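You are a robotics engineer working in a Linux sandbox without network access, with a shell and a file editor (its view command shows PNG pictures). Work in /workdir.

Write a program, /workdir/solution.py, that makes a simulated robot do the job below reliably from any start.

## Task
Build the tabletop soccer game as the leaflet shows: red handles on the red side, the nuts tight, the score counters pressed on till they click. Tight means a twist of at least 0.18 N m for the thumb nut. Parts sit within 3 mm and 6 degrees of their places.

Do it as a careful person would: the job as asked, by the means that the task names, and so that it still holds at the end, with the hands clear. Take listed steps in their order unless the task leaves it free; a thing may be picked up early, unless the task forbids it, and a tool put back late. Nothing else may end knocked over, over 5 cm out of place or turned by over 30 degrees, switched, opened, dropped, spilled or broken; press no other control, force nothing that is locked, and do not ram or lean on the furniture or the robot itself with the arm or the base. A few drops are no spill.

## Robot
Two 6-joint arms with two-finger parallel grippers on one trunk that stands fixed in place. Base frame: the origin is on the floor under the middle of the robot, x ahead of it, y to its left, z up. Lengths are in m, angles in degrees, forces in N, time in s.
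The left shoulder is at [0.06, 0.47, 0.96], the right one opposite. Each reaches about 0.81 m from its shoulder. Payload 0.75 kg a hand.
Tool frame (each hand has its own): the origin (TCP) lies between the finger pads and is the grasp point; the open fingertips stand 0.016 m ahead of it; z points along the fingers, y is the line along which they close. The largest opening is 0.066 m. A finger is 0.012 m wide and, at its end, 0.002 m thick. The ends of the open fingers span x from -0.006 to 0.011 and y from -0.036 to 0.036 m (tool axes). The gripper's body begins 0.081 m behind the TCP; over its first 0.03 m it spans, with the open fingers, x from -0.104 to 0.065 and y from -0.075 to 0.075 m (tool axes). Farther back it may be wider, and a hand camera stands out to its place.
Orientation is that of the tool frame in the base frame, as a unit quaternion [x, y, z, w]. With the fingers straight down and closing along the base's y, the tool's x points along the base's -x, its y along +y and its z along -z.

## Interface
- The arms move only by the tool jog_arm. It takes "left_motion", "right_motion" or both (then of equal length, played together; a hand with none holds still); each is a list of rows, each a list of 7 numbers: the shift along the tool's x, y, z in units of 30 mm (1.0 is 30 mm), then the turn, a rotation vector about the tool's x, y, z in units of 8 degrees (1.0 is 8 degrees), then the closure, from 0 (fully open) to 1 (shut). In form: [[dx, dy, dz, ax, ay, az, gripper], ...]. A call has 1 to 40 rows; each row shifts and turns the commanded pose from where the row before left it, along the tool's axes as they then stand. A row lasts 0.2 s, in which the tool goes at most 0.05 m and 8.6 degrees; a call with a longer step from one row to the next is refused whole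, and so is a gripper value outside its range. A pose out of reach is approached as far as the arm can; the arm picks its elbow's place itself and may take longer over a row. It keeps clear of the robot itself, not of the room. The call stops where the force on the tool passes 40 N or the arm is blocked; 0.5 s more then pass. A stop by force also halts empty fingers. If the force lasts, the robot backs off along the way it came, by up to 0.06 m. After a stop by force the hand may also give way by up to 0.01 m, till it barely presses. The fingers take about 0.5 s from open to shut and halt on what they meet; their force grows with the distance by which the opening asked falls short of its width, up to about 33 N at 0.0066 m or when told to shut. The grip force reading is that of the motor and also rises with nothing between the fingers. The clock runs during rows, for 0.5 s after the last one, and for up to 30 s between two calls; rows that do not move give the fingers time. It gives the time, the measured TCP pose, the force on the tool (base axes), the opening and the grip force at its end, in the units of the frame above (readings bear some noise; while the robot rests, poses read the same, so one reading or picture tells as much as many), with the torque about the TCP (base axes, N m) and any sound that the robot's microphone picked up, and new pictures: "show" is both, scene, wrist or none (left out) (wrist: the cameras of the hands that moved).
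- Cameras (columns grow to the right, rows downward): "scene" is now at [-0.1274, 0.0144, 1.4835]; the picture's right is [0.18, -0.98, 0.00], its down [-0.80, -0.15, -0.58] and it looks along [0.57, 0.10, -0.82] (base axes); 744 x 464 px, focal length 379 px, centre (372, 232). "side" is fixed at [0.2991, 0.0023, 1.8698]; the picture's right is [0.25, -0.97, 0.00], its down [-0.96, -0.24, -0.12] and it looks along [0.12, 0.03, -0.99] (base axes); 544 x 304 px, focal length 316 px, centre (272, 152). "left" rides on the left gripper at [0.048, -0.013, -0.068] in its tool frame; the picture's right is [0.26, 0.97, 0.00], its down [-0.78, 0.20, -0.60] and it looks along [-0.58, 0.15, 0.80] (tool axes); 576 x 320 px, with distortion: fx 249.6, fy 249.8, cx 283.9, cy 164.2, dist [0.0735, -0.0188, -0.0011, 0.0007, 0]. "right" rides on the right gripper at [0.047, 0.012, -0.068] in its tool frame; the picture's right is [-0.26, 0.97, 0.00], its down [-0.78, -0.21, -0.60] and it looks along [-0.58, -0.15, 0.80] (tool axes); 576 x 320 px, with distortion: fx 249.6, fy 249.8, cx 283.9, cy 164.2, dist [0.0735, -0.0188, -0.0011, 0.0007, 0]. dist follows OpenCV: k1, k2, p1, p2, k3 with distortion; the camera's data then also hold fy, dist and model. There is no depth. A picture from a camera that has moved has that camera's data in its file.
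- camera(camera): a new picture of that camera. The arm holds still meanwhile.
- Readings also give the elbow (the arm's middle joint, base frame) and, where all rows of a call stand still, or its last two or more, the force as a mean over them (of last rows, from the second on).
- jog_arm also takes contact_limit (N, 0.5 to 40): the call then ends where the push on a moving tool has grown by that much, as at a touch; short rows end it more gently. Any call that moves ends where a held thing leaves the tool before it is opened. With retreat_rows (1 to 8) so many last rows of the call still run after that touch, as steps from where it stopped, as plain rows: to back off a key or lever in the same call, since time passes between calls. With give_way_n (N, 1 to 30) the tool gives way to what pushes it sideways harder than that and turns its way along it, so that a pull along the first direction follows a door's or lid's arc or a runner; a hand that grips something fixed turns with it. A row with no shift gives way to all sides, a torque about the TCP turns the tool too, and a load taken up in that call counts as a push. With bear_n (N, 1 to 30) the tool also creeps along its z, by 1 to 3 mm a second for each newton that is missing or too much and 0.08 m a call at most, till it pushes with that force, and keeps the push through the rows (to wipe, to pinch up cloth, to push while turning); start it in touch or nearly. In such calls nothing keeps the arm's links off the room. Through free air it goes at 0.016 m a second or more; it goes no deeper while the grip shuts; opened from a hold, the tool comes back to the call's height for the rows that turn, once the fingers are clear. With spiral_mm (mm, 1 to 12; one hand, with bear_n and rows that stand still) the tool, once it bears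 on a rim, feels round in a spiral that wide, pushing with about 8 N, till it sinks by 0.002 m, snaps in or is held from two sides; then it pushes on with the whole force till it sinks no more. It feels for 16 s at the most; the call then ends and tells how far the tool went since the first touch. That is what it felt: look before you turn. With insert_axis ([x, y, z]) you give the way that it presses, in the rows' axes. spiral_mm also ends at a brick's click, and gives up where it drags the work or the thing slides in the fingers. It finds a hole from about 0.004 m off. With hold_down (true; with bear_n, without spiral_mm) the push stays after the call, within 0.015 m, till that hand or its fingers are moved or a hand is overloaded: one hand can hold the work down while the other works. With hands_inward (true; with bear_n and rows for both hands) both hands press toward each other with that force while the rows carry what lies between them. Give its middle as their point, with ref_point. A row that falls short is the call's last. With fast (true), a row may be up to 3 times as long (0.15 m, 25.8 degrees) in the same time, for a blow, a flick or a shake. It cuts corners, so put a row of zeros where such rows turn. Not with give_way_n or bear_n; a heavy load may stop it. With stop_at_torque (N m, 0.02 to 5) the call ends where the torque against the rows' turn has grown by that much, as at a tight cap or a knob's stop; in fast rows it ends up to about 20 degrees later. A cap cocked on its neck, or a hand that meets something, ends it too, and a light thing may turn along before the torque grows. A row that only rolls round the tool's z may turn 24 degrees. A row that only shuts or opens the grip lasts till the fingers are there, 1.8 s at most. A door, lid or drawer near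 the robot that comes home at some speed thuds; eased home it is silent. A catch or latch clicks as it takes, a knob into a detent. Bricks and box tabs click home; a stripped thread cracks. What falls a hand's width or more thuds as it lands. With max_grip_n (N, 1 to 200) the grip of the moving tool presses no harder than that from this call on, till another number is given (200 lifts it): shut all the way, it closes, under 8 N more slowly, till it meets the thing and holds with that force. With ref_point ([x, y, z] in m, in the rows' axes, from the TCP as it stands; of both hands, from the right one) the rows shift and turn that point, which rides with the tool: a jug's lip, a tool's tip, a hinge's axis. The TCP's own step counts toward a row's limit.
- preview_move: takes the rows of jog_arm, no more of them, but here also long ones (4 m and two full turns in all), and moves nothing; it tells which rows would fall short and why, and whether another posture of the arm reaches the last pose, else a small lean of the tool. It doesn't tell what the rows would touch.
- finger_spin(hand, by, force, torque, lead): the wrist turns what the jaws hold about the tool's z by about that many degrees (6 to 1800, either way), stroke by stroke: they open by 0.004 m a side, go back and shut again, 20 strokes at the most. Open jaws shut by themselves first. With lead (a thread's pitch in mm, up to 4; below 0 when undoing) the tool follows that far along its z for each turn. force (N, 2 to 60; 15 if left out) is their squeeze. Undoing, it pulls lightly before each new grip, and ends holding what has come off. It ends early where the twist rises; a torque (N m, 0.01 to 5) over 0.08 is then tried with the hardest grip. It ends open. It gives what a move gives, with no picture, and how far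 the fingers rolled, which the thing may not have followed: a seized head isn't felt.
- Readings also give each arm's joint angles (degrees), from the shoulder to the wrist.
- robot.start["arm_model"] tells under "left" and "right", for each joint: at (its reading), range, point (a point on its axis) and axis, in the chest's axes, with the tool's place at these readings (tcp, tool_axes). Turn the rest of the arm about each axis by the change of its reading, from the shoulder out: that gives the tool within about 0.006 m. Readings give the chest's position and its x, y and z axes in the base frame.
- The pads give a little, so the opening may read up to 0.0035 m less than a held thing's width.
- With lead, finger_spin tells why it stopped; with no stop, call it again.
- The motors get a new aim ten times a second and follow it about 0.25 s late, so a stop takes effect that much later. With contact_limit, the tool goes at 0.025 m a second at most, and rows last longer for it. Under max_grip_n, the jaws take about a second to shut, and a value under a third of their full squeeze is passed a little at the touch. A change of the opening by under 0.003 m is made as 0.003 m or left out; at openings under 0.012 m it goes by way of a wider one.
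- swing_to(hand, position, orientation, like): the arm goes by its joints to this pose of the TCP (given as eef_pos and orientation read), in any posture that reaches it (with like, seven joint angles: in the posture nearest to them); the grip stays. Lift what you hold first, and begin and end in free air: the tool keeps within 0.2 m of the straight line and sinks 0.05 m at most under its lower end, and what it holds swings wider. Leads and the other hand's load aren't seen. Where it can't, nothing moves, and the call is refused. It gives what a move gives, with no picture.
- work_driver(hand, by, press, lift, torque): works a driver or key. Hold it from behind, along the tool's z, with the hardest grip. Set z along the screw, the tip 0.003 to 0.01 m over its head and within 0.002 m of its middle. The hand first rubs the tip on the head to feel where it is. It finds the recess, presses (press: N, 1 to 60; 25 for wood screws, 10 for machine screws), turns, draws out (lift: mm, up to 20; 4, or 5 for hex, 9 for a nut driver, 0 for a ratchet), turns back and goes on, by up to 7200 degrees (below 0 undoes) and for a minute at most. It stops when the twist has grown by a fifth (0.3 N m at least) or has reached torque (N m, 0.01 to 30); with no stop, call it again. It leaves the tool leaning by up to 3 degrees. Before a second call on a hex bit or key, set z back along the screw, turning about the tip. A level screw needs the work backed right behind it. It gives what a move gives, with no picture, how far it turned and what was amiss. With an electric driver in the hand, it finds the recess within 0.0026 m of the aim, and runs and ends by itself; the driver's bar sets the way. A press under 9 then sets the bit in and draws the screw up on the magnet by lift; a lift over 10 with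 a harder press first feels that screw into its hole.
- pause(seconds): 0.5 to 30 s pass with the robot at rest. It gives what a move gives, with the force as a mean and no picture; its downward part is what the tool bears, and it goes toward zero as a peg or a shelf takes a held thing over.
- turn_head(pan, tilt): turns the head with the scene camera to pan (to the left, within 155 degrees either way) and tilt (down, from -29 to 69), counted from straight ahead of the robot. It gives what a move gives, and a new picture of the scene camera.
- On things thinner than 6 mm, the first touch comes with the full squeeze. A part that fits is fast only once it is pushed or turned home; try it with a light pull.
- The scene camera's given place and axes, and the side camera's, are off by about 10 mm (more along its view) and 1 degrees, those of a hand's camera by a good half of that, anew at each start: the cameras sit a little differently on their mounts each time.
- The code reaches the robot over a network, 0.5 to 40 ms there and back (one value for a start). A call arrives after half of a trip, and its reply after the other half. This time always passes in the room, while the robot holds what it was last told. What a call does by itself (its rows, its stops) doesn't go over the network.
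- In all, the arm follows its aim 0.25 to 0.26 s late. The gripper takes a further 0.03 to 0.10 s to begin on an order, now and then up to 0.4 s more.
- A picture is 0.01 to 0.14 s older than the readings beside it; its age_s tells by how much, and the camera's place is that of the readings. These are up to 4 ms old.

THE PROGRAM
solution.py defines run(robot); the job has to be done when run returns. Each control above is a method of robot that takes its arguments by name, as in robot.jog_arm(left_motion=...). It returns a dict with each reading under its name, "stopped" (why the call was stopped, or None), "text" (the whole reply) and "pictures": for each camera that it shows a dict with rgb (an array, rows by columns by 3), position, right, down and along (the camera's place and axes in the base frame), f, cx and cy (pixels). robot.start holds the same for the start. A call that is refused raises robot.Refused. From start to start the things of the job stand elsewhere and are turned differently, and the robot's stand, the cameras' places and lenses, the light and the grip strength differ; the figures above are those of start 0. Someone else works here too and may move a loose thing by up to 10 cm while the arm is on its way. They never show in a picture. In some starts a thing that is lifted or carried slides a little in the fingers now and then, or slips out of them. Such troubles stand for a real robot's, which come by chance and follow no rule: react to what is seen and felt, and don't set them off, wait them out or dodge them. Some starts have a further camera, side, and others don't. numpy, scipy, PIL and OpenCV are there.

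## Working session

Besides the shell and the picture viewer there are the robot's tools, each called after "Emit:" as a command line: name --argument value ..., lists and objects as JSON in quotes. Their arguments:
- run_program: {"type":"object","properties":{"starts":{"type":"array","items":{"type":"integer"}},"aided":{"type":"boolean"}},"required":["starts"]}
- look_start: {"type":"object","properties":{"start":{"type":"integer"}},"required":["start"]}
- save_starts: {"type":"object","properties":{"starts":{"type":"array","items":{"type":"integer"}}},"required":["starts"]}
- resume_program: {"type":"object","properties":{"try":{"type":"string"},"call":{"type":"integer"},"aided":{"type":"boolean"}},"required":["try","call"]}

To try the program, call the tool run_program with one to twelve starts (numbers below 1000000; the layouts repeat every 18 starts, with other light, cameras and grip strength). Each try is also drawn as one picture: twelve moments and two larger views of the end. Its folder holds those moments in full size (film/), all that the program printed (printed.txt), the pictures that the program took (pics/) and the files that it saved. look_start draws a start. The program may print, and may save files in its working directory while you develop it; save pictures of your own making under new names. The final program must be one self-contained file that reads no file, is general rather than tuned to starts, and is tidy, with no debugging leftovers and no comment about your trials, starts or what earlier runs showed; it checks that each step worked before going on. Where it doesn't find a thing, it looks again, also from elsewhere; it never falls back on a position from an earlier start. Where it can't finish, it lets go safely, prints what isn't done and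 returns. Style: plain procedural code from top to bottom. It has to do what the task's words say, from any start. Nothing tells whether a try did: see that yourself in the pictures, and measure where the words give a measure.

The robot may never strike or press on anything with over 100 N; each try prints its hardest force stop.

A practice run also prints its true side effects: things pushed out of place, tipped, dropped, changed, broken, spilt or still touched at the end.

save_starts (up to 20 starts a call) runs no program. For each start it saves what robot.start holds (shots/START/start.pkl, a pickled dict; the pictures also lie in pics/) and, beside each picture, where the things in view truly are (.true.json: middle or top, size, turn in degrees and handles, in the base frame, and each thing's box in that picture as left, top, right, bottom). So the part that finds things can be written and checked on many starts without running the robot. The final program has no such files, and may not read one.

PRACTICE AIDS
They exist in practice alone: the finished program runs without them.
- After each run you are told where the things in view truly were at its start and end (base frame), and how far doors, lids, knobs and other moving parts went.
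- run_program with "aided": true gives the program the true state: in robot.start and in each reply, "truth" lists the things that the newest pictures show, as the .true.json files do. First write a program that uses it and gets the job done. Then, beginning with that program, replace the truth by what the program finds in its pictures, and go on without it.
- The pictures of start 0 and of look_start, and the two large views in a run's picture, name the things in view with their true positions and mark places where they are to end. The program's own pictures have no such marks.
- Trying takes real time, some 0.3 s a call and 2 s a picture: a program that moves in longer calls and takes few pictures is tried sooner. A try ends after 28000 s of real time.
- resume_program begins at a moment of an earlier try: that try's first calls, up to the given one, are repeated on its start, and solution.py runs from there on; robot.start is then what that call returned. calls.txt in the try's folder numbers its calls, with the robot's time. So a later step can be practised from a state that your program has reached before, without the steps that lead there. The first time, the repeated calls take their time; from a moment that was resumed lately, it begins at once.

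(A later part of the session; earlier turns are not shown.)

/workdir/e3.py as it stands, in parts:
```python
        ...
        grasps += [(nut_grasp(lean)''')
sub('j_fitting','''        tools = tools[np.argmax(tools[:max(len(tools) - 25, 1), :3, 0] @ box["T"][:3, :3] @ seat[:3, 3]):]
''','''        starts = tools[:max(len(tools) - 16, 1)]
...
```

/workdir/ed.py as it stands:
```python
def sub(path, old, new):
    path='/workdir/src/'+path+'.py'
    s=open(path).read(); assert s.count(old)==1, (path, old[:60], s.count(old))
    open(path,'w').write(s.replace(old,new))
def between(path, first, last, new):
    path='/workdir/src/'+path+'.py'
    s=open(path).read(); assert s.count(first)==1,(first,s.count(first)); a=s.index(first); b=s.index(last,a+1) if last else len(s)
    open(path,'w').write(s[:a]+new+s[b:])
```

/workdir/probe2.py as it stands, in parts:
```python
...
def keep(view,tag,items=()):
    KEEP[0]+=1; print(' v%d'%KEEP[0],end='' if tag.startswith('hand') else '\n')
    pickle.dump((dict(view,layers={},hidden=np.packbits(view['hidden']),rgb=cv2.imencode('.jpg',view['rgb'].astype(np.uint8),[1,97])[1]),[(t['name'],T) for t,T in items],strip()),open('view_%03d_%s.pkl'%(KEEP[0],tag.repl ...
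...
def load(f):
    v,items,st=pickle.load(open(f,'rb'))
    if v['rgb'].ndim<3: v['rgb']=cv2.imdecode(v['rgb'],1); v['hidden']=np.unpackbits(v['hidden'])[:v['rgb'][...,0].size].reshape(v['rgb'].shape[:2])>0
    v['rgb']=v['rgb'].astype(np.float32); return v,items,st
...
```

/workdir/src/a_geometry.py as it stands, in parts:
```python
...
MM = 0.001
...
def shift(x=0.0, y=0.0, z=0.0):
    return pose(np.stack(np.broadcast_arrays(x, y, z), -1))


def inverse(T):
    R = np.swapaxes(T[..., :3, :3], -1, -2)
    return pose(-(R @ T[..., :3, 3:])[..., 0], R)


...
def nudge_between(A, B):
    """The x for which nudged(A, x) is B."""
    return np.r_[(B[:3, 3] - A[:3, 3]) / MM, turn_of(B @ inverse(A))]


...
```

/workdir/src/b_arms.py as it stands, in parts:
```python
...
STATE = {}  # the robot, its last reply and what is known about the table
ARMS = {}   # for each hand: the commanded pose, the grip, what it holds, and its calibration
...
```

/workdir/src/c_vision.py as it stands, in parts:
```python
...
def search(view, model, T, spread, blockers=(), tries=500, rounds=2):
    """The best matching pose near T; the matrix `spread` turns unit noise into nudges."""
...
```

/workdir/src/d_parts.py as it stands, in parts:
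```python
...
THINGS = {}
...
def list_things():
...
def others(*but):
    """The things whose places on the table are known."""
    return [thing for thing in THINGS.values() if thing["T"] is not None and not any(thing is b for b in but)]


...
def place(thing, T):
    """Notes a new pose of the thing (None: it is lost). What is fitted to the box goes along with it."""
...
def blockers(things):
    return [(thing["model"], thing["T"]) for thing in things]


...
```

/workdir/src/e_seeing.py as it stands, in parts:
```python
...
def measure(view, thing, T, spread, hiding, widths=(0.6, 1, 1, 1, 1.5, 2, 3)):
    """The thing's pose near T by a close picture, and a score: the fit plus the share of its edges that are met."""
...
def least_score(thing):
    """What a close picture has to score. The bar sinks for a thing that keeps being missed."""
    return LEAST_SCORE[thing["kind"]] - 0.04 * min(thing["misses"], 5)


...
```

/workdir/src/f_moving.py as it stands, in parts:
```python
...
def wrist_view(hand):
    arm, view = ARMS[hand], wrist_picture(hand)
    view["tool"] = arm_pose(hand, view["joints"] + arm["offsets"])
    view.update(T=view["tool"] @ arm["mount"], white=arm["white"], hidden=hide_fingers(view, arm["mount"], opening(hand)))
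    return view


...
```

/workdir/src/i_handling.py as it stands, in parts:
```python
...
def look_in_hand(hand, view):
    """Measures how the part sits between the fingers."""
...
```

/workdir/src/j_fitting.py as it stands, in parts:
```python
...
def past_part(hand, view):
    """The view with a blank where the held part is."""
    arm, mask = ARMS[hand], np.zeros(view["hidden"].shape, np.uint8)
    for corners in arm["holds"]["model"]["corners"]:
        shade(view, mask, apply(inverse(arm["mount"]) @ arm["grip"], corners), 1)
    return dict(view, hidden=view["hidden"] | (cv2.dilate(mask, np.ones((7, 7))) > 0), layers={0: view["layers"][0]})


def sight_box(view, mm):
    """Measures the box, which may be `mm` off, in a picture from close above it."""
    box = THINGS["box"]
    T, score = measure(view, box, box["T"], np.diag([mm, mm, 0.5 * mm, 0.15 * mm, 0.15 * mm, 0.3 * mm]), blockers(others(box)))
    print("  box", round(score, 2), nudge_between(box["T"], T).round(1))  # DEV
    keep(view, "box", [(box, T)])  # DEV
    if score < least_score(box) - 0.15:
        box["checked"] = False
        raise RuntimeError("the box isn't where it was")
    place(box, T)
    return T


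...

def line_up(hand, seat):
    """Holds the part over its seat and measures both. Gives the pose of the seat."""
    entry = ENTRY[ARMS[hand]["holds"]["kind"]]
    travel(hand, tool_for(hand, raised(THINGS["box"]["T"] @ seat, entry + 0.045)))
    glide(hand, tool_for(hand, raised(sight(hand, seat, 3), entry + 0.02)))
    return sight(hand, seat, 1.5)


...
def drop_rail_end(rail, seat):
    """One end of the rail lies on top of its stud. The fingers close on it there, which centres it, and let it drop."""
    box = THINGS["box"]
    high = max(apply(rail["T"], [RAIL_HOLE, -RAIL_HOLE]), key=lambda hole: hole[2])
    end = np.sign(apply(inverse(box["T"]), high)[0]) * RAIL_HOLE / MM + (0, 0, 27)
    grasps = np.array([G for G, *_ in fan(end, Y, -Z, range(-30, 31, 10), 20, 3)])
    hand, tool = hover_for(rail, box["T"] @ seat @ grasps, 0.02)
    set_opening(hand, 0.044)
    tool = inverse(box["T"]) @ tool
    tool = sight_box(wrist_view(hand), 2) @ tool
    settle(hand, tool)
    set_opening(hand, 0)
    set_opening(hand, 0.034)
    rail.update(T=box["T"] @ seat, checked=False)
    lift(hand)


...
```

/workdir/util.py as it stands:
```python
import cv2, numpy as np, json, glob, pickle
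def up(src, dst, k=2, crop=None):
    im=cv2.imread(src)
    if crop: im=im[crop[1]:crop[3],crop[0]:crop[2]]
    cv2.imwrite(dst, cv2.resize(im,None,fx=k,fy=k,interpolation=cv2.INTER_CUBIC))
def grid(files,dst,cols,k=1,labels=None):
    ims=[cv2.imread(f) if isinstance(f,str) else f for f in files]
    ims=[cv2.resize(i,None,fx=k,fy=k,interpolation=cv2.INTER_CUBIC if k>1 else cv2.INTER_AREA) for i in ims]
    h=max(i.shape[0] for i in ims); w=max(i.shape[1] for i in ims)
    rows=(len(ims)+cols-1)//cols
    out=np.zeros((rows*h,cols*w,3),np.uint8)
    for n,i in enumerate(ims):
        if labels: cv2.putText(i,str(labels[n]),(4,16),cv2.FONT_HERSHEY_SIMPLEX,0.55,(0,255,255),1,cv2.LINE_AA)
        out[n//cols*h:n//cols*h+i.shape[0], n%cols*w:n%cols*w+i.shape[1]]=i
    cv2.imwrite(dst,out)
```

```bash
cd /workdir; cat t_railset.py; cat ed.py; cat mk.sh; cat sum.sh; cat seg.sh; cat vv.py; ls runs | tail -30; df -h /workdir | tail -1; free -m; nproc
```

```text
# what would measuring the box have changed at set-downs on a rail
from dev import *
import re
for s in sys.argv[2:]:
    d='runs/%s_start%s/'%(sys.argv[1],s); L=open(d+'log.txt').read().split('\n')
    A,S,t,n=pickle.load(open(d+'ck_nut_1.pkl','rb')); list_things(); STATE.clear(); STATE.update(S)
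    for i,l in enumerate(L):
        m=re.match(r'plan (\w+ counter) (\w+) .* \((\S+) (\S+) 820.0 ',l)
        if not m: continue
        seg=L[i+1:i+14]; h=next((x for x in seg if x.startswith('  in hand')),None)
        if h is None or any('counter:' in x for x in seg[:seg.index(h)]): continue
        k=int(re.search(r' v(\d+)',h)[1]); v,items,st=load(glob.glob(d+'view_%03d_*'%k)[0])
        for nme in st: THINGS[nme].update(st[nme])
        hand=m[2]; ARMS[hand]=dict(A[hand],holds=THINGS[m[1]],grip=inverse(v['tool'])@items[0][1])
        layers(v,1); box=THINGS['box']; mm=2
        T,score=measure(past_part(hand,v),box,box['T'],np.diag([mm, mm, 0.5 * mm, 0.15 * mm, 0.15 * mm, 0.3 * mm]),blockers(others(box)))
        p=np.array([float(m[3]),float(m[4]),820])*MM; q=apply(T@inverse(box['T']),p)
        nxt=next((x for x in L[i+1:] if x.startswith('look '+m[1])),'')
        print(s,l[5:75],'| score %.2f'%score,((q-p)/MM).round(1),'in box',(apply(inverse(T),p)/MM).round(1),'|',re.search(r'\[.*?\]',h)[0],nxt[-45:])
def sub(path, old, new):
    path='/workdir/src/'+path+'.py'
    s=open(path).read(); assert s.count(old)==1, (path, old[:60], s.count(old))
    open(path,'w').write(s.replace(old,new))
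def between(path, first, last, new):
    path='/workdir/src/'+path+'.py'
    s=open(path).read(); assert s.count(first)==1,(first,s.count(first)); a=s.index(first); b=s.index(last,a+1) if last else len(s)
    open(path,'w').write(s[:a]+new+s[b:])
cat src/*.py probe2.py ${1:-main.py} > solution.py
r=$1; shift
for s in "$@"; do echo "--- $s: $(grep checkpoint runs/${r}_start$s/log.txt | awk '{printf "%s@%d(%d) ", $3,$7,$5}')"; grep -E "^[a-z0-9 ]+: |built|Not fitted" runs/${r}_start$s/log.txt | grep -v "^seating" | cut -c1-110 | uniq -c; done
# seg.sh RUN START "from pattern" "to pattern" [width]
grep -v "^ v[0-9]*$" runs/$1_start$2/log.txt | sed 's/^  in hand \([0-9.]*\) \[[^]]*\] v[0-9]*/ h\1/; s/soccer game //; s/stopped in //; s/; the commanded pose.*//; s/ jog_arm//' | tr -s ' ' | sed -n "/$3/,/$4/p" | grep -v "eef_pos" | cut -c1-${5:-130}
from dev import *
list_things()
fs=[f for a in sys.argv[2:] for f in sorted(glob.glob('runs/%s*/view_%s*.pkl'%(sys.argv[1],a if not a.isdigit() else '%03d'%int(a))))]
ims=[]
for f in fs:
    v,items,st=load(f)
    its=[(THINGS[n]['model'],T) for n,T in items]
    im=draw(v,its,2,gamma=.75,blockers=its+[(THINGS[n]['model'],t['T']) for n,t in st.items() if t['fitted'] and t['T'] is not None and n not in dict(items)]); im=fitto(im,int(os.environ.get('W',640)),1000)
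    cv2.putText(im,os.path.basename(f)[5:-4],(5,18),0,.6,(0,255,0),2); ims.append(im)
grid(ims,'v/v.png',min(len(ims),int(os.environ.get('C',2))))
040_start25
040_start28
040_start32
040_start6
040_start8
041_start18
042_start36
042_start37
042_start38
042_start39
042_start40
042_start45
042_start47
042_start49
042_start50
042_start51
042_start52
042_start53
043_start55
043_start56
043_start58
043_start59
043_start60
043_start61
043_start62
043_start63
043_start64
043_start66
043_start67
043_start69
/dev/vda        252G  7.9G   74G  10% /
               total        used        free      shared  buff/cache   available
Mem:            3984         417        3449          13         413        3567
Swap:              0           0           0
2
```

```bash
cd /workdir; for d in runs/042_start* runs/043_start*; do echo "$d: $(grep -h '^  goal' $d/log.txt | awk '{printf "%s ", $2}')"; done; grep -n -B12 -A12 "box isn't where" runs/043_start63/log.txt | tail -120
```

```text
runs/042_start36: 1.74 1.71 1.58 1.58 1.76 1.64 1.84 1.71 
runs/042_start37: 1.79 1.81 1.83 1.84 1.8 1.93 1.43 1.7 1.73 
runs/042_start38: 1.59 1.63 1.62 1.49 1.63 1.54 1.48 1.47 
runs/042_start39: 1.7 1.7 1.83 1.83 1.42 1.37 1.17 1.29 
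runs/042_start40: 1.81 1.58 1.47 1.6 
runs/042_start45: 1.87 1.8 1.88 1.83 1.69 1.72 1.8 1.73 
runs/042_start47: 1.91 1.82 1.75 1.77 1.73 1.64 1.62 1.65 
runs/042_start49: 1.71 1.65 1.49 1.49 
runs/042_start50: 1.57 1.87 1.8 1.86 1.74 1.71 1.7 1.66 
runs/042_start51: 1.82 1.78 1.68 1.81 1.83 1.76 1.86 1.88 
runs/042_start52: 1.86 1.84 1.84 1.84 1.85 1.83 1.86 1.86 
runs/042_start53: 1.63 1.67 1.53 1.56 1.82 1.83 1.85 1.75 
runs/043_start55: 1.87 1.82 1.74 1.82 1.76 1.84 1.81 1.81 1.84 
runs/043_start56: 1.68 1.67 1.67 1.66 1.75 1.61 1.69 1.61 
runs/043_start58: 1.76 1.7 1.58 1.72 1.81 1.86 1.82 1.77 
runs/043_start59: 1.76 1.69 1.56 1.56 1.7 1.66 1.62 1.65 
runs/043_start60: 1.38 1.53 1.54 1.62 1.73 1.61 1.65 1.61 1.62 
runs/043_start61: 1.79 1.77 1.69 1.74 1.71 1.83 1.8 1.81 
runs/043_start62: 1.82 1.9 1.52 1.49 1.67 1.72 1.79 
runs/043_start63: 1.88 1.8 1.61 1.76 1.82 1.59 
runs/043_start64: 1.7 1.7 1.61 1.63 1.68 1.61 1.78 1.78 1.58 1.68 
runs/043_start66: 1.87 1.81 1.61 1.63 1.83 1.79 1.67 1.78 1.78 
runs/043_start67: 1.84 1.68 1.58 1.47 1.36 1.38 1.42 1.43 1.82 1.6 1.58 1.71 1.52 1.54 
runs/043_start69: 1.78 1.82 1.76 1.83 1.86 1.8 1.72 1.82 
980-  down [-0.4 -0.1  1.2 -0.1 -0.1  0.1] [3.5, -1.9, -0.4]
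981-  shut 0.0148 [8.5, -6.7, 2.1]
982-  in hand 1.09 [ 1.5  0.4 -0.9 -0.7  2.5  0.1] v275  box 1.57 [-2.5  0.8 -5.8 -0.1  1.  -0.8]
983- v276
984-  goal 1.82 [-1.7  0.6  0.  -0.  -0.1  0.4]
985-  in hand 1.04 [-0.1  0.1  0.  -0.4 -0.1 -0.2] v277  box 1.13 [-11.8  -0.3   1.6   0.5   0.2  -0.4]
986- v278
987-  goal 1.59 [ 0.2  1.6  1.4  0.  -0.   0.6]
988-    settle 3 0.4 0.17
989-    feel 1.4/6 2.8/11 drift [ 1. -1.]
990-  in hand 1.06 [-1.7 -0.2  1.4  0.3 -1.4 -0.7] v279  box 0.89 [-0.2 -0.9 -0.1 -0.  -0.  -0.1]
991- v280
992:red counter: the box isn't where it was
993-  in hand 0.96 [ 0.7 -0.  -0.8 -0.3 -0.8  0.1] v281   TRUE 2645 blue striker rod [0.44 0.16 0.79] 86.0 11 moved 4
994-   TRUE 2647 red keeper rod [0.41 0.23 0.79] -94.0 11 moved 5
995-   [2647 jog_arm] ['stopped in row 5 (left hand): the force on the tool passed its limit at 40 N (the readings are from after the ']
996-['left_eef_pos: [0.3894, 0.1842, 0.7785]', 'left_ft_force: [-0.6, 0.2, -0.5]']
997-red counter: the arm was stopped: stopped in row 5 (left hand): the force on the tool passed its limit at 40 N (the readings are from after the stop); the commanded pose is now the measured one
998-   TRUE 2650 red score counter [0.39 0.19 0.77] 84.0 3 moved 175
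999-   TRUE 2651 soccer game box [0.42 0.12 0.78] -94.0 0 moved 5
1000-   TRUE 2651 red striker rod [0.4  0.1  0.79] -94.0 11 moved 4
1001-   TRUE 2651 red goal [0.43 0.27 0.79] -94.0 0 moved 5
1002-   TRUE 2651 top rail [0.34 0.13 0.81] 86.0 0 moved 4
1003-   TRUE 2651 red score counter [0.39 0.19 0.76] 84.0 0 moved 7
1004-   TRUE 2652 red keeper rod [0.41 0.22 0.79] -94.0 7 moved 6
```

```bash
cd /workdir; for d in runs/039_start* runs/04[023]_start*; do echo "$d: $(grep -hE "^[a-z0-9 ]+: .*(slipped|left the tool|no longer|held thing)" $d/log.txt | sed 's/the arm was stopped: stopped in row [0-9]* ([a-z]* hand)://' | cut -c1-50 | tr '\n' '|') $(grep -c thud $d/log.txt)"; done; ls runs/043_start63 | grep -v view_ ; head -c 1500 runs/043_start63/calls.txt; ls runs/043_start63/pics | head
```

```text
runs/039_start0: rail 2:  the held thing left the tool; the command|nut 2:  the held thing left the tool; the commande| 0
runs/039_start1:  0
runs/039_start11: blue striker rod:  the held thing left the tool; t| 0
runs/039_start12:  1
runs/039_start13: rail 1:  the held thing left the tool; the command| 0
runs/039_start15:  0
runs/039_start16:  0
runs/039_start17: rail 2:  the held thing left the tool; the command| 0
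runs/039_start2: red keeper rod:  the held thing left the tool; the| 0
runs/039_start6:  1
runs/039_start8:  0
runs/039_start9:  0
runs/040_start1: blue striker rod:  the held thing left the tool; t| 0
runs/040_start11:  0
runs/040_start12:  0
runs/040_start18:  0
runs/040_start21: box:  the held thing left the tool; the commanded |red keeper rod:  the held thing left the tool; the|blue keeper rod:  the held thing left the tool; th| 0
runs/040_start22:  0
runs/040_start23:  0
runs/040_start25: red goal:  the held thing left the tool; the comma| 0
runs/040_start28:  0
runs/040_start32:  0
runs/040_start6:  0
runs/040_start8:  0
runs/042_start36:  0
runs/042_start37: rail 1:  the held thing left the tool; the command|blue counter:  the held thing left the tool; the c| 0
runs/042_start38:  0
runs/042_start39:  0
runs/042_start40:  1
runs/042_start45:  0
runs/042_start47: box:  the held thing left the tool; the commanded | 0
runs/042_start49:  0
runs/042_start50:  0
runs/042_start51:  0
runs/042_start52: box:  the held thing left the tool; the commanded | 0
runs/042_start53:  0
runs/043_start55: red goal:  the held thing left the tool; the comma|rail 1:  the held thing left the tool; the command| 1
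runs/043_start56:  0
runs/043_start58:  0
runs/043_start59: nut 4:  the held thing left the tool; the commande| 0
runs/043_start60:  0
runs/043_start61: red striker rod:  the held thing left the tool; th| 0
runs/043_start62:  0
runs/043_start63:  0
runs/043_start64:  0
runs/043_start66: box:  the held thing left the tool; the commanded |blue goal:  the held thing left the tool; the comm| 0
runs/043_start67:  0
runs/043_start69:  0
calls.txt
ck.txt
ck_blue_counter.pkl
ck_blue_goal.pkl
ck_blue_keeper_rod.pkl
ck_blue_striker_rod.pkl
ck_box.pkl
ck_cal.pkl
ck_nut_1.pkl
ck_nut_2.pkl
ck_nut_3.pkl
ck_nut_4.pkl
ck_rail_1.pkl
ck_rail_2.pkl
ck_red_goal.pkl
ck_red_keeper_rod.pkl
ck_red_striker_rod.pkl
ck_stock.pkl
film
film.png
log.txt
pics
printed.txt
solution.py
1 0.8 s swing_to
2 1.6 s swing_to
3 2.8 s swing_to
4 7.1 s jog_arm
5 7.9 s swing_to
6 12.4 s jog_arm
7 13.6 s turn_head
8 13.7 s camera
9 15.2 s swing_to
10 23.8 s jog_arm
11 24.9 s jog_arm
12 25.7 s jog_arm
13 26.4 s swing_to
14 31.0 s jog_arm
15 31.7 s jog_arm
16 32.5 s swing_to
17 39.7 s jog_arm
18 40.4 s jog_arm
19 41.2 s swing_to
20 46.7 s jog_arm
21 47.5 s jog_arm
22 48.2 s swing_to
23 52.1 s jog_arm
24 52.8 s jog_arm
25 53.6 s swing_to
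26 58.8 s jog_arm
27 59.5 s jog_arm
28 60.3 s swing_to
29 68.9 s jog_arm
30 70.0 s jog_arm
31 70.7 s jog_arm
32 71.5 s swing_to
33 80.1 s jog_arm
34 82.0 s jog_arm
35 93.9 s swing_to
36 102.5 s jog_arm
37 103.7 s jog_arm
38 104.4 s jog_arm
39 105.2 s swing_to
40 109.3 s jog_arm
41 110.1 s jog_arm
42 110.8 s swing_to
43 116.4 s jog_arm
44 117.2 s jog_arm
45 117.9 s swing_to
46 122.7 s jog_arm
47 123.4 s jog_arm
48 124.2 s swing_to
49 132.8 s jog_arm
50 133.9 s jog_arm
51 134.7 s jog_arm
52 135.4 s swing_to
53 138.4 s jog_arm
54 139.1 s jog_arm
55 139.9 s swing_to
56 144.1 s jog_arm
57 144.8 s jog_arm
58 145.6 s swing_to
59 152.8 s jog_arm
60 173.5 s camera
61 186.0 s swing_to
62 191.4 s jog_arm
63 192.7 s jog_arm
64 193.5 s jog_arm
65 197.8 s swing_to
66 200.8 s jog_arm
67 202.1 s jog_arm
68 202.9 s jog_arm
69 210.8 s swing_to
70 213.0 s jog_arm
71 214.3 s jog_arm
72 215.1 s jog_arm
73 220.1 s swing_to
74 224.6 s jog_arm
75 225.4 s swing_to
76 230.5 s jog_arm
77 231.9 s jog_arm
78 232.6 s jog_arm
79 239.8 s swing_to
80 242.0 s jog_arm
81 000_left.json
000_left.png
000_right.json
000_right.png
000_scene.json
000_scene.png
000_side.json
000_side.png
009_scene.json
009_scene.png
```

```bash
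cd /workdir; for d in runs/039_start* runs/04[023]_start*; do grep -H -E "thud|left the tool" $d/log.txt | grep "jog_arm" | sed 's/runs.//; s/.log.txt//; s/the commanded pose.*//' | cut -c1-160; done; echo; sh seg.sh 042 37 "plan blue counter" "checkpoint blue_counter" 150 | head -60
```

```text
039_start0:   [623 jog_arm] ['stopped in row 6 (right hand): the held thing left the tool; 
039_start0:   [1259 jog_arm] ['stopped in row 1 (right hand): the held thing left the tool; 
039_start11:   [393 jog_arm] ['stopped in row 6 (left hand): the held thing left the tool; 
039_start12:   [2374 jog_arm] ['heard: pop, thud']
039_start13:   [481 jog_arm] ['stopped in row 9 (right hand): the held thing left the tool; 
039_start17:   [455 jog_arm] ['stopped in row 5 (right hand): the held thing left the tool; 
039_start2:   [336 jog_arm] ['stopped in row 4 (left hand): the held thing left the tool; 
039_start6:   [1843 jog_arm] ['heard: thud']
040_start1:   [403 jog_arm] ['stopped in row 5 (left hand): the held thing left the tool; 
040_start21:   [122 jog_arm] ['stopped in row 1 (left hand): the held thing left the tool; 
040_start21:   [354 jog_arm] ['stopped in row 8 (left hand): the held thing left the tool; 
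040_start21:   [422 jog_arm] ['stopped in row 7 (left hand): the held thing left the tool; 
040_start25:   [225 jog_arm] ['stopped in row 8 (left hand): the held thing left the tool; 
042_start37:   [515 jog_arm] ['stopped in row 16 (right hand): the held thing left the tool; 
042_start37:   [1875 jog_arm] ['stopped in row 15 (right hand): the held thing left the tool; 
042_start40:   [1172 jog_arm] ['heard: thud']
042_start47:   [142 jog_arm] ['stopped in row 1 (right hand): the held thing left the tool; 
042_start52:   [106 jog_arm] ['stopped in row 1 (left hand): the held thing left the tool; 
043_start55:   [337 jog_arm] ['stopped in row 10 (left hand): the held thing left the tool; 
043_start55:   [602 jog_arm] ['stopped in row 18 (right hand): the held thing left the tool; 
043_start55:   [646 jog_arm] ['heard: thud']
043_start59:   [1470 jog_arm] ['stopped in row 1 (left hand): the held thing left the tool; 
043_start61:   [437 jog_arm] ['stopped in row 4 (left hand): the held thing left the tool; 
043_start66:   [169 jog_arm] ['stopped in row 1 (left hand): the held thing left the tool; 
043_start66:   [362 jog_arm] ['stopped in row 9 (left hand): the held thing left the tool; 

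plan blue counter right 9.1 0.1 10 10 w60 (397.3 -230.4 754.8 yaw -28.7 tilt 90.0) False
 hover 1.12 [-0.9 1.3 -1. 0.9 3. 1.3]
 down [-0.8 -0.1 -0.1 -0.1 -0. -0. ] [-2.5, -3.2, 0.2]
 shut 0.0594 [-0.8, -0.9, 1.1]
 [1875] ['row 15 (right hand): the held thing left the tool
blue counter: the arm was stopped: row 15 (right hand): the held thing left the tool
 TRUE 1881 blue score counter [ 0.37 -0.23 0.76] 125.0 90 moved 74
 seen blue counter 1.32 (387.4 -235.3 754.8 yaw 100.5 tilt 90.0) [-6. -6. -0.]
look blue counter 1.32 (387.4 -235.3 754.8 yaw 100.5 tilt 90.0)
 seen box 1.69 (383.0 13.1 740.6 yaw -89.7 tilt 0.3) [1. 0. 1.]
look box 1.69 (383.0 13.1 740.6 yaw -89.7 tilt 0.3)
seating blue counter: across 122.8 above -79.1
plan blue counter right 6.6 0.0 30 60 w60 (464.3 -40.4 820.0 yaw -179.7 tilt 0.0) False
 hover 1.33 [-1.2 0.6 0.4 -1.6 -0.1 -0. ]
 down [ 1. 1.3 -0.2 0.1 -0.2 -0.1] [0.7, 2.3, -0.5]
 shut 0.0594 [1.4, 0.8, 0.1]
 h1.14 feel -1.7/2 0.3/3 1.0/3 2.3/5 3.8/6 drift [1. 1.7]
 set down 4.8
 TRUE 1913 blue score counter [ 0.46 -0.04 0.83] 179.0 0 moved 234
look blue counter 1.12 (468.3 -38.5 818.6 yaw 178.8 tilt 0.9)
 seen box 1.68 (382.8 13.1 740.4 yaw -89.8 tilt 0.3) [-0. -0. 0.]
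look box 1.68 (382.8 13.1 740.4 yaw -89.8 tilt 0.3)
seating blue counter: across 129.1 above 5.1
plan blue counter right 0.1 0.1 11 10 w16 (383.4 -130.9 814.0 yaw -89.8 tilt 0.0) True
 hover 1.26 [-0.5 -1.4 -1.2 -0.3 -1.9 0. ]
 down [ 0.6 -1.1 2. 0.1 0. -0.1] [3.6, 1.6, -0.4]
 shut 0.0148 [2.4, 2.2, -0.3]
 h0.97 box 1.54 [ 0.2 -2.3 -2.8 -0.1 -0.2 -0.4]
 goal 1.79 [-0.6 0.8 0.2 -0.1 0. 0.9]
 h1.03 box 1.64 [ 0.3 0.9 0.3 0. 0. -0.1]
 goal 1.81 [ 0. -0.6 2. -0.2 0.1 0. ]
 feel 1.3/2 0.9/2 1.6/8 2.9/8 drift [0.1 0.3]
 h0.92 box 1.34 [ 0.2 1.4 0.1 -0. 0. 0. ]
 goal 1.83 [-0.1 -1.4 0.5 0. -0. -0.1]
 try [ 3.4 -1. ] landed [ 3.7 -1.3 0. ] bias [-0. -0.1 0.4] [0.5 0.8 0. ]
 TRUE 1953 blue goal [ 0.38 -0.13 0.79] 91.0 0 moved 4
 feel 2.5/3 3.5/7 4.7/7 5.8/12 drift [1.1 1.2]
 h0.97 box 1.44 [-1. 0.4 -0.8 -0. 0.1 0.6]
 goal 1.84 [-0.2 -0.1 0.4 -0. 0. -0.5]
 try [0. 0.] landed [-1.1 2.1 -1.5] bias [-0. -0.1 0.4] [-0. 0.1 1.4]
 feel 1.2/1 1.7/4 1.0/2 drift [1.1 0.8]
 h1.06 box 1.47 [ 0.8 -0.5 0.7 0.1 0. -0.4]
 goal 1.8 [-0.4 0.2 -0.1 -0. -0. 0.1]
 try [0. 0.] landed [ 0.8 0.6 -5.4] bias [-0. -0.1 0.4] [-0.5 0.3 0.1]
 press 2 [-0.7, -1.7, 0.8] [-0.9 -0.5 -2. ]
 press 4 [-2.2, -1.0, 4.3] [-0.5 -0. -2.5]
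 press 6 [-2.7, -1.5, 7.6] [-0.3 0.5 -2.4]
 press 8 [-3.6, -4.2, 9.6] [-0. 0.9 -2.5]
 press 10 [-2.6, -3.1, 12.5] [ 0.4 1. -2.5]
 press 12 [-1.5, -3.6, 15.7] [ 0.5 1.2 -2.6]
 press 14 [-3.1, -4.1, 17.4] [ 0.7 1.3 -2.7]
 press 16 [-3.2, -3.9, 20.3] [ 1.1 1.5 -3. ]
 press 18 [-3.8, -5.6, 20.8] [ 1.3 1.6 -3.1]
 [1975] ['heard: snap']
 press 20 [-3.7, -5.6, 22.7] [ 1.2 1.2 -4.6]
 TRUE 1977 blue score counter [ 0.38 -0.13 0.83] -90.0 0 moved 125
look blue counter 1.16 (383.5 -130.9 813.6 yaw -89.6 tilt 0.2)
 seen box 1.58 (382.2 12.3 740.8 yaw -89.7 tilt 0.2) [-1. -1. 3.]
seating blue counter: across 1.4 above -1.1
== checkpoint blue_counter call 1981 clock 3240.2 cpu 390
```

```bash
cd /workdir; cat > e1.py <<'EOF'
from ed import *
between('j_fitting','def sight_box(view, mm):','def line_up(','''def sight_fixture(view, thing, mm):
    """Measures the box or a goal in it, which may be `mm` off, in a picture from close above it."""
    T, score = measure(view, thing, thing["T"], np.diag([mm, mm, 0.5 * mm, 0.15 * mm, 0.15 * mm, 0.3 * mm]), blockers(others(thing)))
    print("  " + thing["kind"], round(score, 2), nudge_between(thing["T"], T).round(1))  # DEV
    keep(view, "box", [(thing, T)])  # DEV
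    if score < least_score(thing) - 0.15:
        THINGS["box"]["checked"] = False
        raise RuntimeError("the %s isn't where it was" % thing["name"])
    place(thing, T)
    return T


def sight(hand, seat, mm):
    """Measures the held part, and the box or goal that takes it, in one picture. Gives the pose of the seat."""
    thing, view = ARMS[hand]["holds"], wrist_view(hand)
    if not look_in_hand(hand, view):
        raise RuntimeError("it has slipped in the fingers")
    view = past_part(hand, view)
    if thing["kind"] == "counter":
        goal = THINGS[thing["name"].replace("counter", "goal")]
        return sight_fixture(view, goal, mm) @ inverse(goal["seat"]) @ seat
    return sight_fixture(view, THINGS["box"], mm) @ seat


''')
sub('j_fitting','sight_box(wrist_view(hand), 2)','sight_fixture(wrist_view(hand), box, 2)')
EOF
python e1.py; cat dev.py | head -30
cat > t_goal.py <<'EOF'
from dev import *
import re
for d in sys.argv[1:]:
    d='runs/'+d+'/'
    A,S,t,n=pickle.load(open(d+'ck_nut_1.pkl','rb')); list_things(); STATE.clear(); STATE.update(S)
    fs=sorted(glob.glob(d+'view_*')); last=None; out=[]
    for i,f in enumerate(fs[:-1]):
        m=re.search(r'hand_(\w+)_counter',fs[i-1])
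        if not(m and f.endswith('_box.pkl')): continue
        v,items,st=load(f); _,_,st2=load(fs[i+1])
        for nme in st: THINGS[nme].update(st[nme])
        goal=THINGS[m[1]+' goal']; first=not fs[i-2].endswith('_box.pkl'); mm=3 if first else 1.5 if not fs[i-4].endswith('_box.pkl') else 1
        if not first and last is not None: goal['T']=last
        G,score=measure(v,goal,goal['T'],np.diag([mm, mm, 0.5 * mm, 0.15 * mm, 0.15 * mm, 0.3 * mm]),blockers(others(goal)))
        old=st2[goal['name']]['T']; last=G; P=shift(19*MM,0,64*MM)
        print(d[5:],m[1],mm,'%.2f'%score,nudge_between(goal['T'],G).round(1),'vs old',nudge_between(old@P,G@P).round(1))
EOF
python t_goal.py 043_start63 043_start67 042_start39 043_start60
```

```text
import glob,pickle,sys,time,os
from util import up,grid
for _f in sorted(glob.glob('/workdir/src/*.py')): exec(compile(open(_f).read(),_f,'exec'))
exec(open('/workdir/probe2.py').read())
if 'TABLE' not in globals(): TABLE=.74
def loadrun(run):
    L=pickle.load(open(glob.glob(f'/workdir/runs/{run:03d}_*/log.pkl')[0],'rb'))
    return L,lambda i:view_of(L[i][4]['pictures'][L[i][1]])
def draw(v,items,k=3,flip=True,crop=None,gamma=1,blockers=()):
    im=cv2.resize((255*(v['rgb'][:,:,::-1]/255)**gamma).astype(np.uint8),None,fx=k,fy=k,interpolation=cv2.INTER_CUBIC)
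    eye=inverse(v['T']); allp=[]
    for m,T in items:
        p,n,_,_=outline(v,m,eye@T,[(a,eye@b) for a,b in blockers],4000)
        if not len(p): continue
        uv=project(v,apply(eye@T,p)); allp.append(uv)
        for p in (uv+.5)*k-.5: cv2.circle(im,tuple(int(x*16) for x in p),10,(255,0,255),-1,cv2.LINE_AA,4)
    if crop=='auto':
        uv=np.vstack(allp); a=np.maximum(uv.min(0)-15,0).astype(int); b=(uv.max(0)+15).astype(int)
        im=im[int(a[1]*k):int(b[1]*k),int(a[0]*k):int(b[0]*k)]; crop=None
    if flip: im=im[::-1,::-1].copy()
    if crop: im=im[int(crop[1]*k):int(crop[3]*k),int(crop[0]*k):int(crop[2]*k)].copy()
    return im.copy()
def fitto(im,w,h):
    s=min(w/im.shape[1],h/im.shape[0]); return cv2.resize(im,None,fx=s,fy=s,interpolation=cv2.INTER_AREA if s<1 else cv2.INTER_CUBIC)
def readpose(r,h): return pose(r[h+'_eef_pos'],Rotation.from_quat(r[h+'_orientation']).as_matrix())
def jointsof(r,h): return np.array(r[h+'_joint angles'])[[0,1,3,4,5,6]]*([1]*6 if h=='right' else [-1,1,1,-1,1,-1])
def wedge(w,s,back=-55):
    k=(16-back)/36
    return np.array([[-5,0,16],[5,0,16],[-5,1.53,16],[5,1.53,16]]+[[x,y,back] for x in (-5-12.4*k,5+7.5*k) for y in (3.45*k,1.53+15.77*k)])*[1,s,1]+[0,s*w*500,0]
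def hidefingers(v,G,w,grow=5):
043_start63/ blue 3 1.91 [-2.   1.4  0.5 -0.  -0.1  0. ] vs old [-0.   0.   0.9 -0.4  0.2 -0.1]
043_start63/ blue 1.5 1.79 [ 1.2  0.1  0.4 -0.   0.  -0.1] vs old [ 0.9 -0.1  0.2 -0.1  0.5 -0. ]
043_start63/ blue 1 1.69 [ 0.5  0.  -0.1 -0.   0.   0.1] vs old [ 1.2 -0.1 -0.  -0.1  0.5  0.1]
043_start63/ blue 1 1.78 [ 0.3 -0.5  0.3  0.   0.  -0.1] vs old [ 0.8  0.7 -1.2  0.1  0.1 -0. ]
043_start63/ red 3 1.80 [-0.9  1.7 -0.2 -0.1 -0.  -0.1] vs old [ 0.2  0.4  6.1  0.1 -1.   0.4]
043_start63/ red 1.5 1.85 [ 0.  -0.6 -0.6 -0.  -0.  -0.2] vs old [10.8 -0.7  1.3 -0.5 -1.2 -0. ]
043_start63/ red 1 1.71 [-0.1  0.1  0.1  0.  -0.  -0. ] vs old [10.6 -0.7  1.4 -0.5 -1.2 -0. ]
043_start67/ blue 3 1.83 [ 0.   0.4  0.7 -0.  -0.   0. ] vs old [-0.  -0.   1.1 -0.1 -0.2 -0.1]
043_start67/ blue 1.5 1.72 [-0.1 -0.2  0.1  0.  -0.  -0.1] vs old [ 0.   0.   1.3 -0.4  0.2 -0.1]
043_start67/ blue 1 1.67 [ 0.3  0.2  0.1 -0.  -0.1 -0.1] vs old [ 0.2  0.   1.3 -0.4  0.3 -0. ]
043_start67/ blue 1 1.62 [-0.2 -0.1  0.3 -0.  -0.1  0.1] vs old [ 0.4 -0.   4.4 -1.2  0.4  0.1]
043_start67/ blue 1 1.59 [ 0.5 -0.4  0.6  0.   0.  -0. ] vs old [ 0.6 -0.1  6.  -1.4  0.5  0. ]
043_start67/ blue 1 1.61 [ 0.   0.3 -0.  -0.  -0.   0. ] vs old [ 0.6 -0.1  5.9 -1.5  0.5  0. ]
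043_start67/ blue 1 1.44 [-0.6  0.9  0.  -0.   0.  -0.1] vs old [ 0.8  0.6  6.6 -1.4  0.5  0.1]
043_start67/ blue 1 1.37 [-1.  -1.2 -0.2  0.  -0.   0.1] vs old [-0.9  1.1 -1.1  0.1  0.2  0.1]
043_start67/ red 3 1.83 [-0.7 -0.4  0.7  0.  -0.   0.2] vs old [-0.4  0.   0.3  0.   0.   0.2]
043_start67/ red 1.5 1.61 [ 0.5  0.1 -0.1 -0.1 -0.1 -0.1] vs old [ 0.7 -0.1 -0.4 -0.2  0.1 -0.3]
043_start67/ red 1 1.67 [ 0.4 -0.1  0.1 -0.   0.  -0.1] vs old [ 1.1 -0.2 -0.3 -0.2  0.1 -0.4]
043_start67/ red 3 1.58 [-0.6 -1.5  0.2  0.1  0.1 -0.2] vs old [ 0.  -0.  -0.1  0.   0.1 -0. ]
043_start67/ red 1.5 1.70 [ 0.1 -0.2  0.1  0.   0.   0.1] vs old [ 0.  -0.  -0.1  0.   0.1 -0.1]
043_start67/ red 1 1.49 [ 0.1  0.1  0.  -0.  -0.1  0. ] vs old [-0.  -0.   0.1 -0.   0.  -0.1]
043_start67/ red 1 1.51 [-0.1 -0.3  0.3  0.  -0.  -0. ] vs old [-0.3  0.3 -0.4 -0.1 -0.   0.2]
042_start39/ blue 3 1.61 [-0.4 -0.7 -0.   0.  -0.  -0.1] vs old [ 0.2  0.2 -1.  -0.2  0.2 -0.3]
042_start39/ blue 1.5 1.75 [ 0.2 -0.8  0.   0.   0.   0. ] vs old [ 0.4 -0.4 -0.5 -0.2  0.3  0.6]
042_start39/ blue 1 1.81 [ 0.2  0.6  0.4 -0.  -0.   0.2] vs old [ 0.2 -0.1  0.1 -0.2  0.2  0.5]
042_start39/ blue 1 1.84 [-0.2 -0.2 -0.1  0.  -0.   0. ] vs old [-0.4 -0.  -0.2 -0.3  0.1  0.5]
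042_start39/ red 3 1.37 [-0.  -0.  -2.9  0.1 -0.1  0.2] vs old [ 0.1 -0.1 -2.   0.1  0.1  0.3]
042_start39/ red 1.5 1.20 [ 0.6  0.   0.1  0.   0.  -0.1] vs old [ 0.2 -0.  -1.7  0.1  0.1  0.3]
042_start39/ red 1 1.18 [-0.2  0.1  0.3 -0.   0.   0. ] vs old [ 0.1 -0.  -0.8 -0.2  0.2  0.3]
042_start39/ red 1 1.32 [ 0.3  0.3  2.3 -0.2 -0.8 -0.1] vs old [-0.4 -0.8  1.5 -0.3 -0.8 -0.1]
043_start60/ blue 3 1.34 [-0.   0.3 -0.   0.1  0.  -0.1] vs old [-0.1  0.  -0.3  0.   0.1 -0. ]
043_start60/ blue 1.5 1.50 [ 0.   0.1 -0.1 -0.  -0.  -0.1] vs old [-0.  -0.  -0.5  0.1 -0.  -0.2]
043_start60/ blue 1 1.53 [ 0.2 -1.  -0.8 -0.  -0.1  0.1] vs old [-0.8 -0.7 -1.5  0.1 -0.1 -0.2]
043_start60/ blue 1 1.62 [ 0.9  1.   1.  -0.1 -0.1 -0.2] vs old [-0.1  0.1 -0.2 -0.  -0.1 -0.3]
043_start60/ red 3 1.67 [ 0.3 -0.6  1.9  0.1  0.1 -0.3] vs old [ 0.  -0.1  0.7  0.2 -0.1  0. ]
043_start60/ red 1.5 1.58 [-0.1  0.4 -0.6 -0.  -0.  -0.1] vs old [-0.   0.   0.7  0.3 -0.2  0.1]
043_start60/ red 1 1.60 [ 0.1 -0.2 -0.   0.   0.   0.1] vs old [ 0.  -0.1  0.2  0.1 -0.2  0. ]
043_start60/ red 1 1.64 [ 0.  -0.1 -0.7 -0.   0.  -0.1] vs old [-0.  -0.  -0.1  0.1 -0.2 -0. ]
043_start60/ red 1 1.56 [-0.   0.1  0.  -0.   0.   0. ] vs old [-0.  -0.  -0.1  0.1 -0.2 -0. ]
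```

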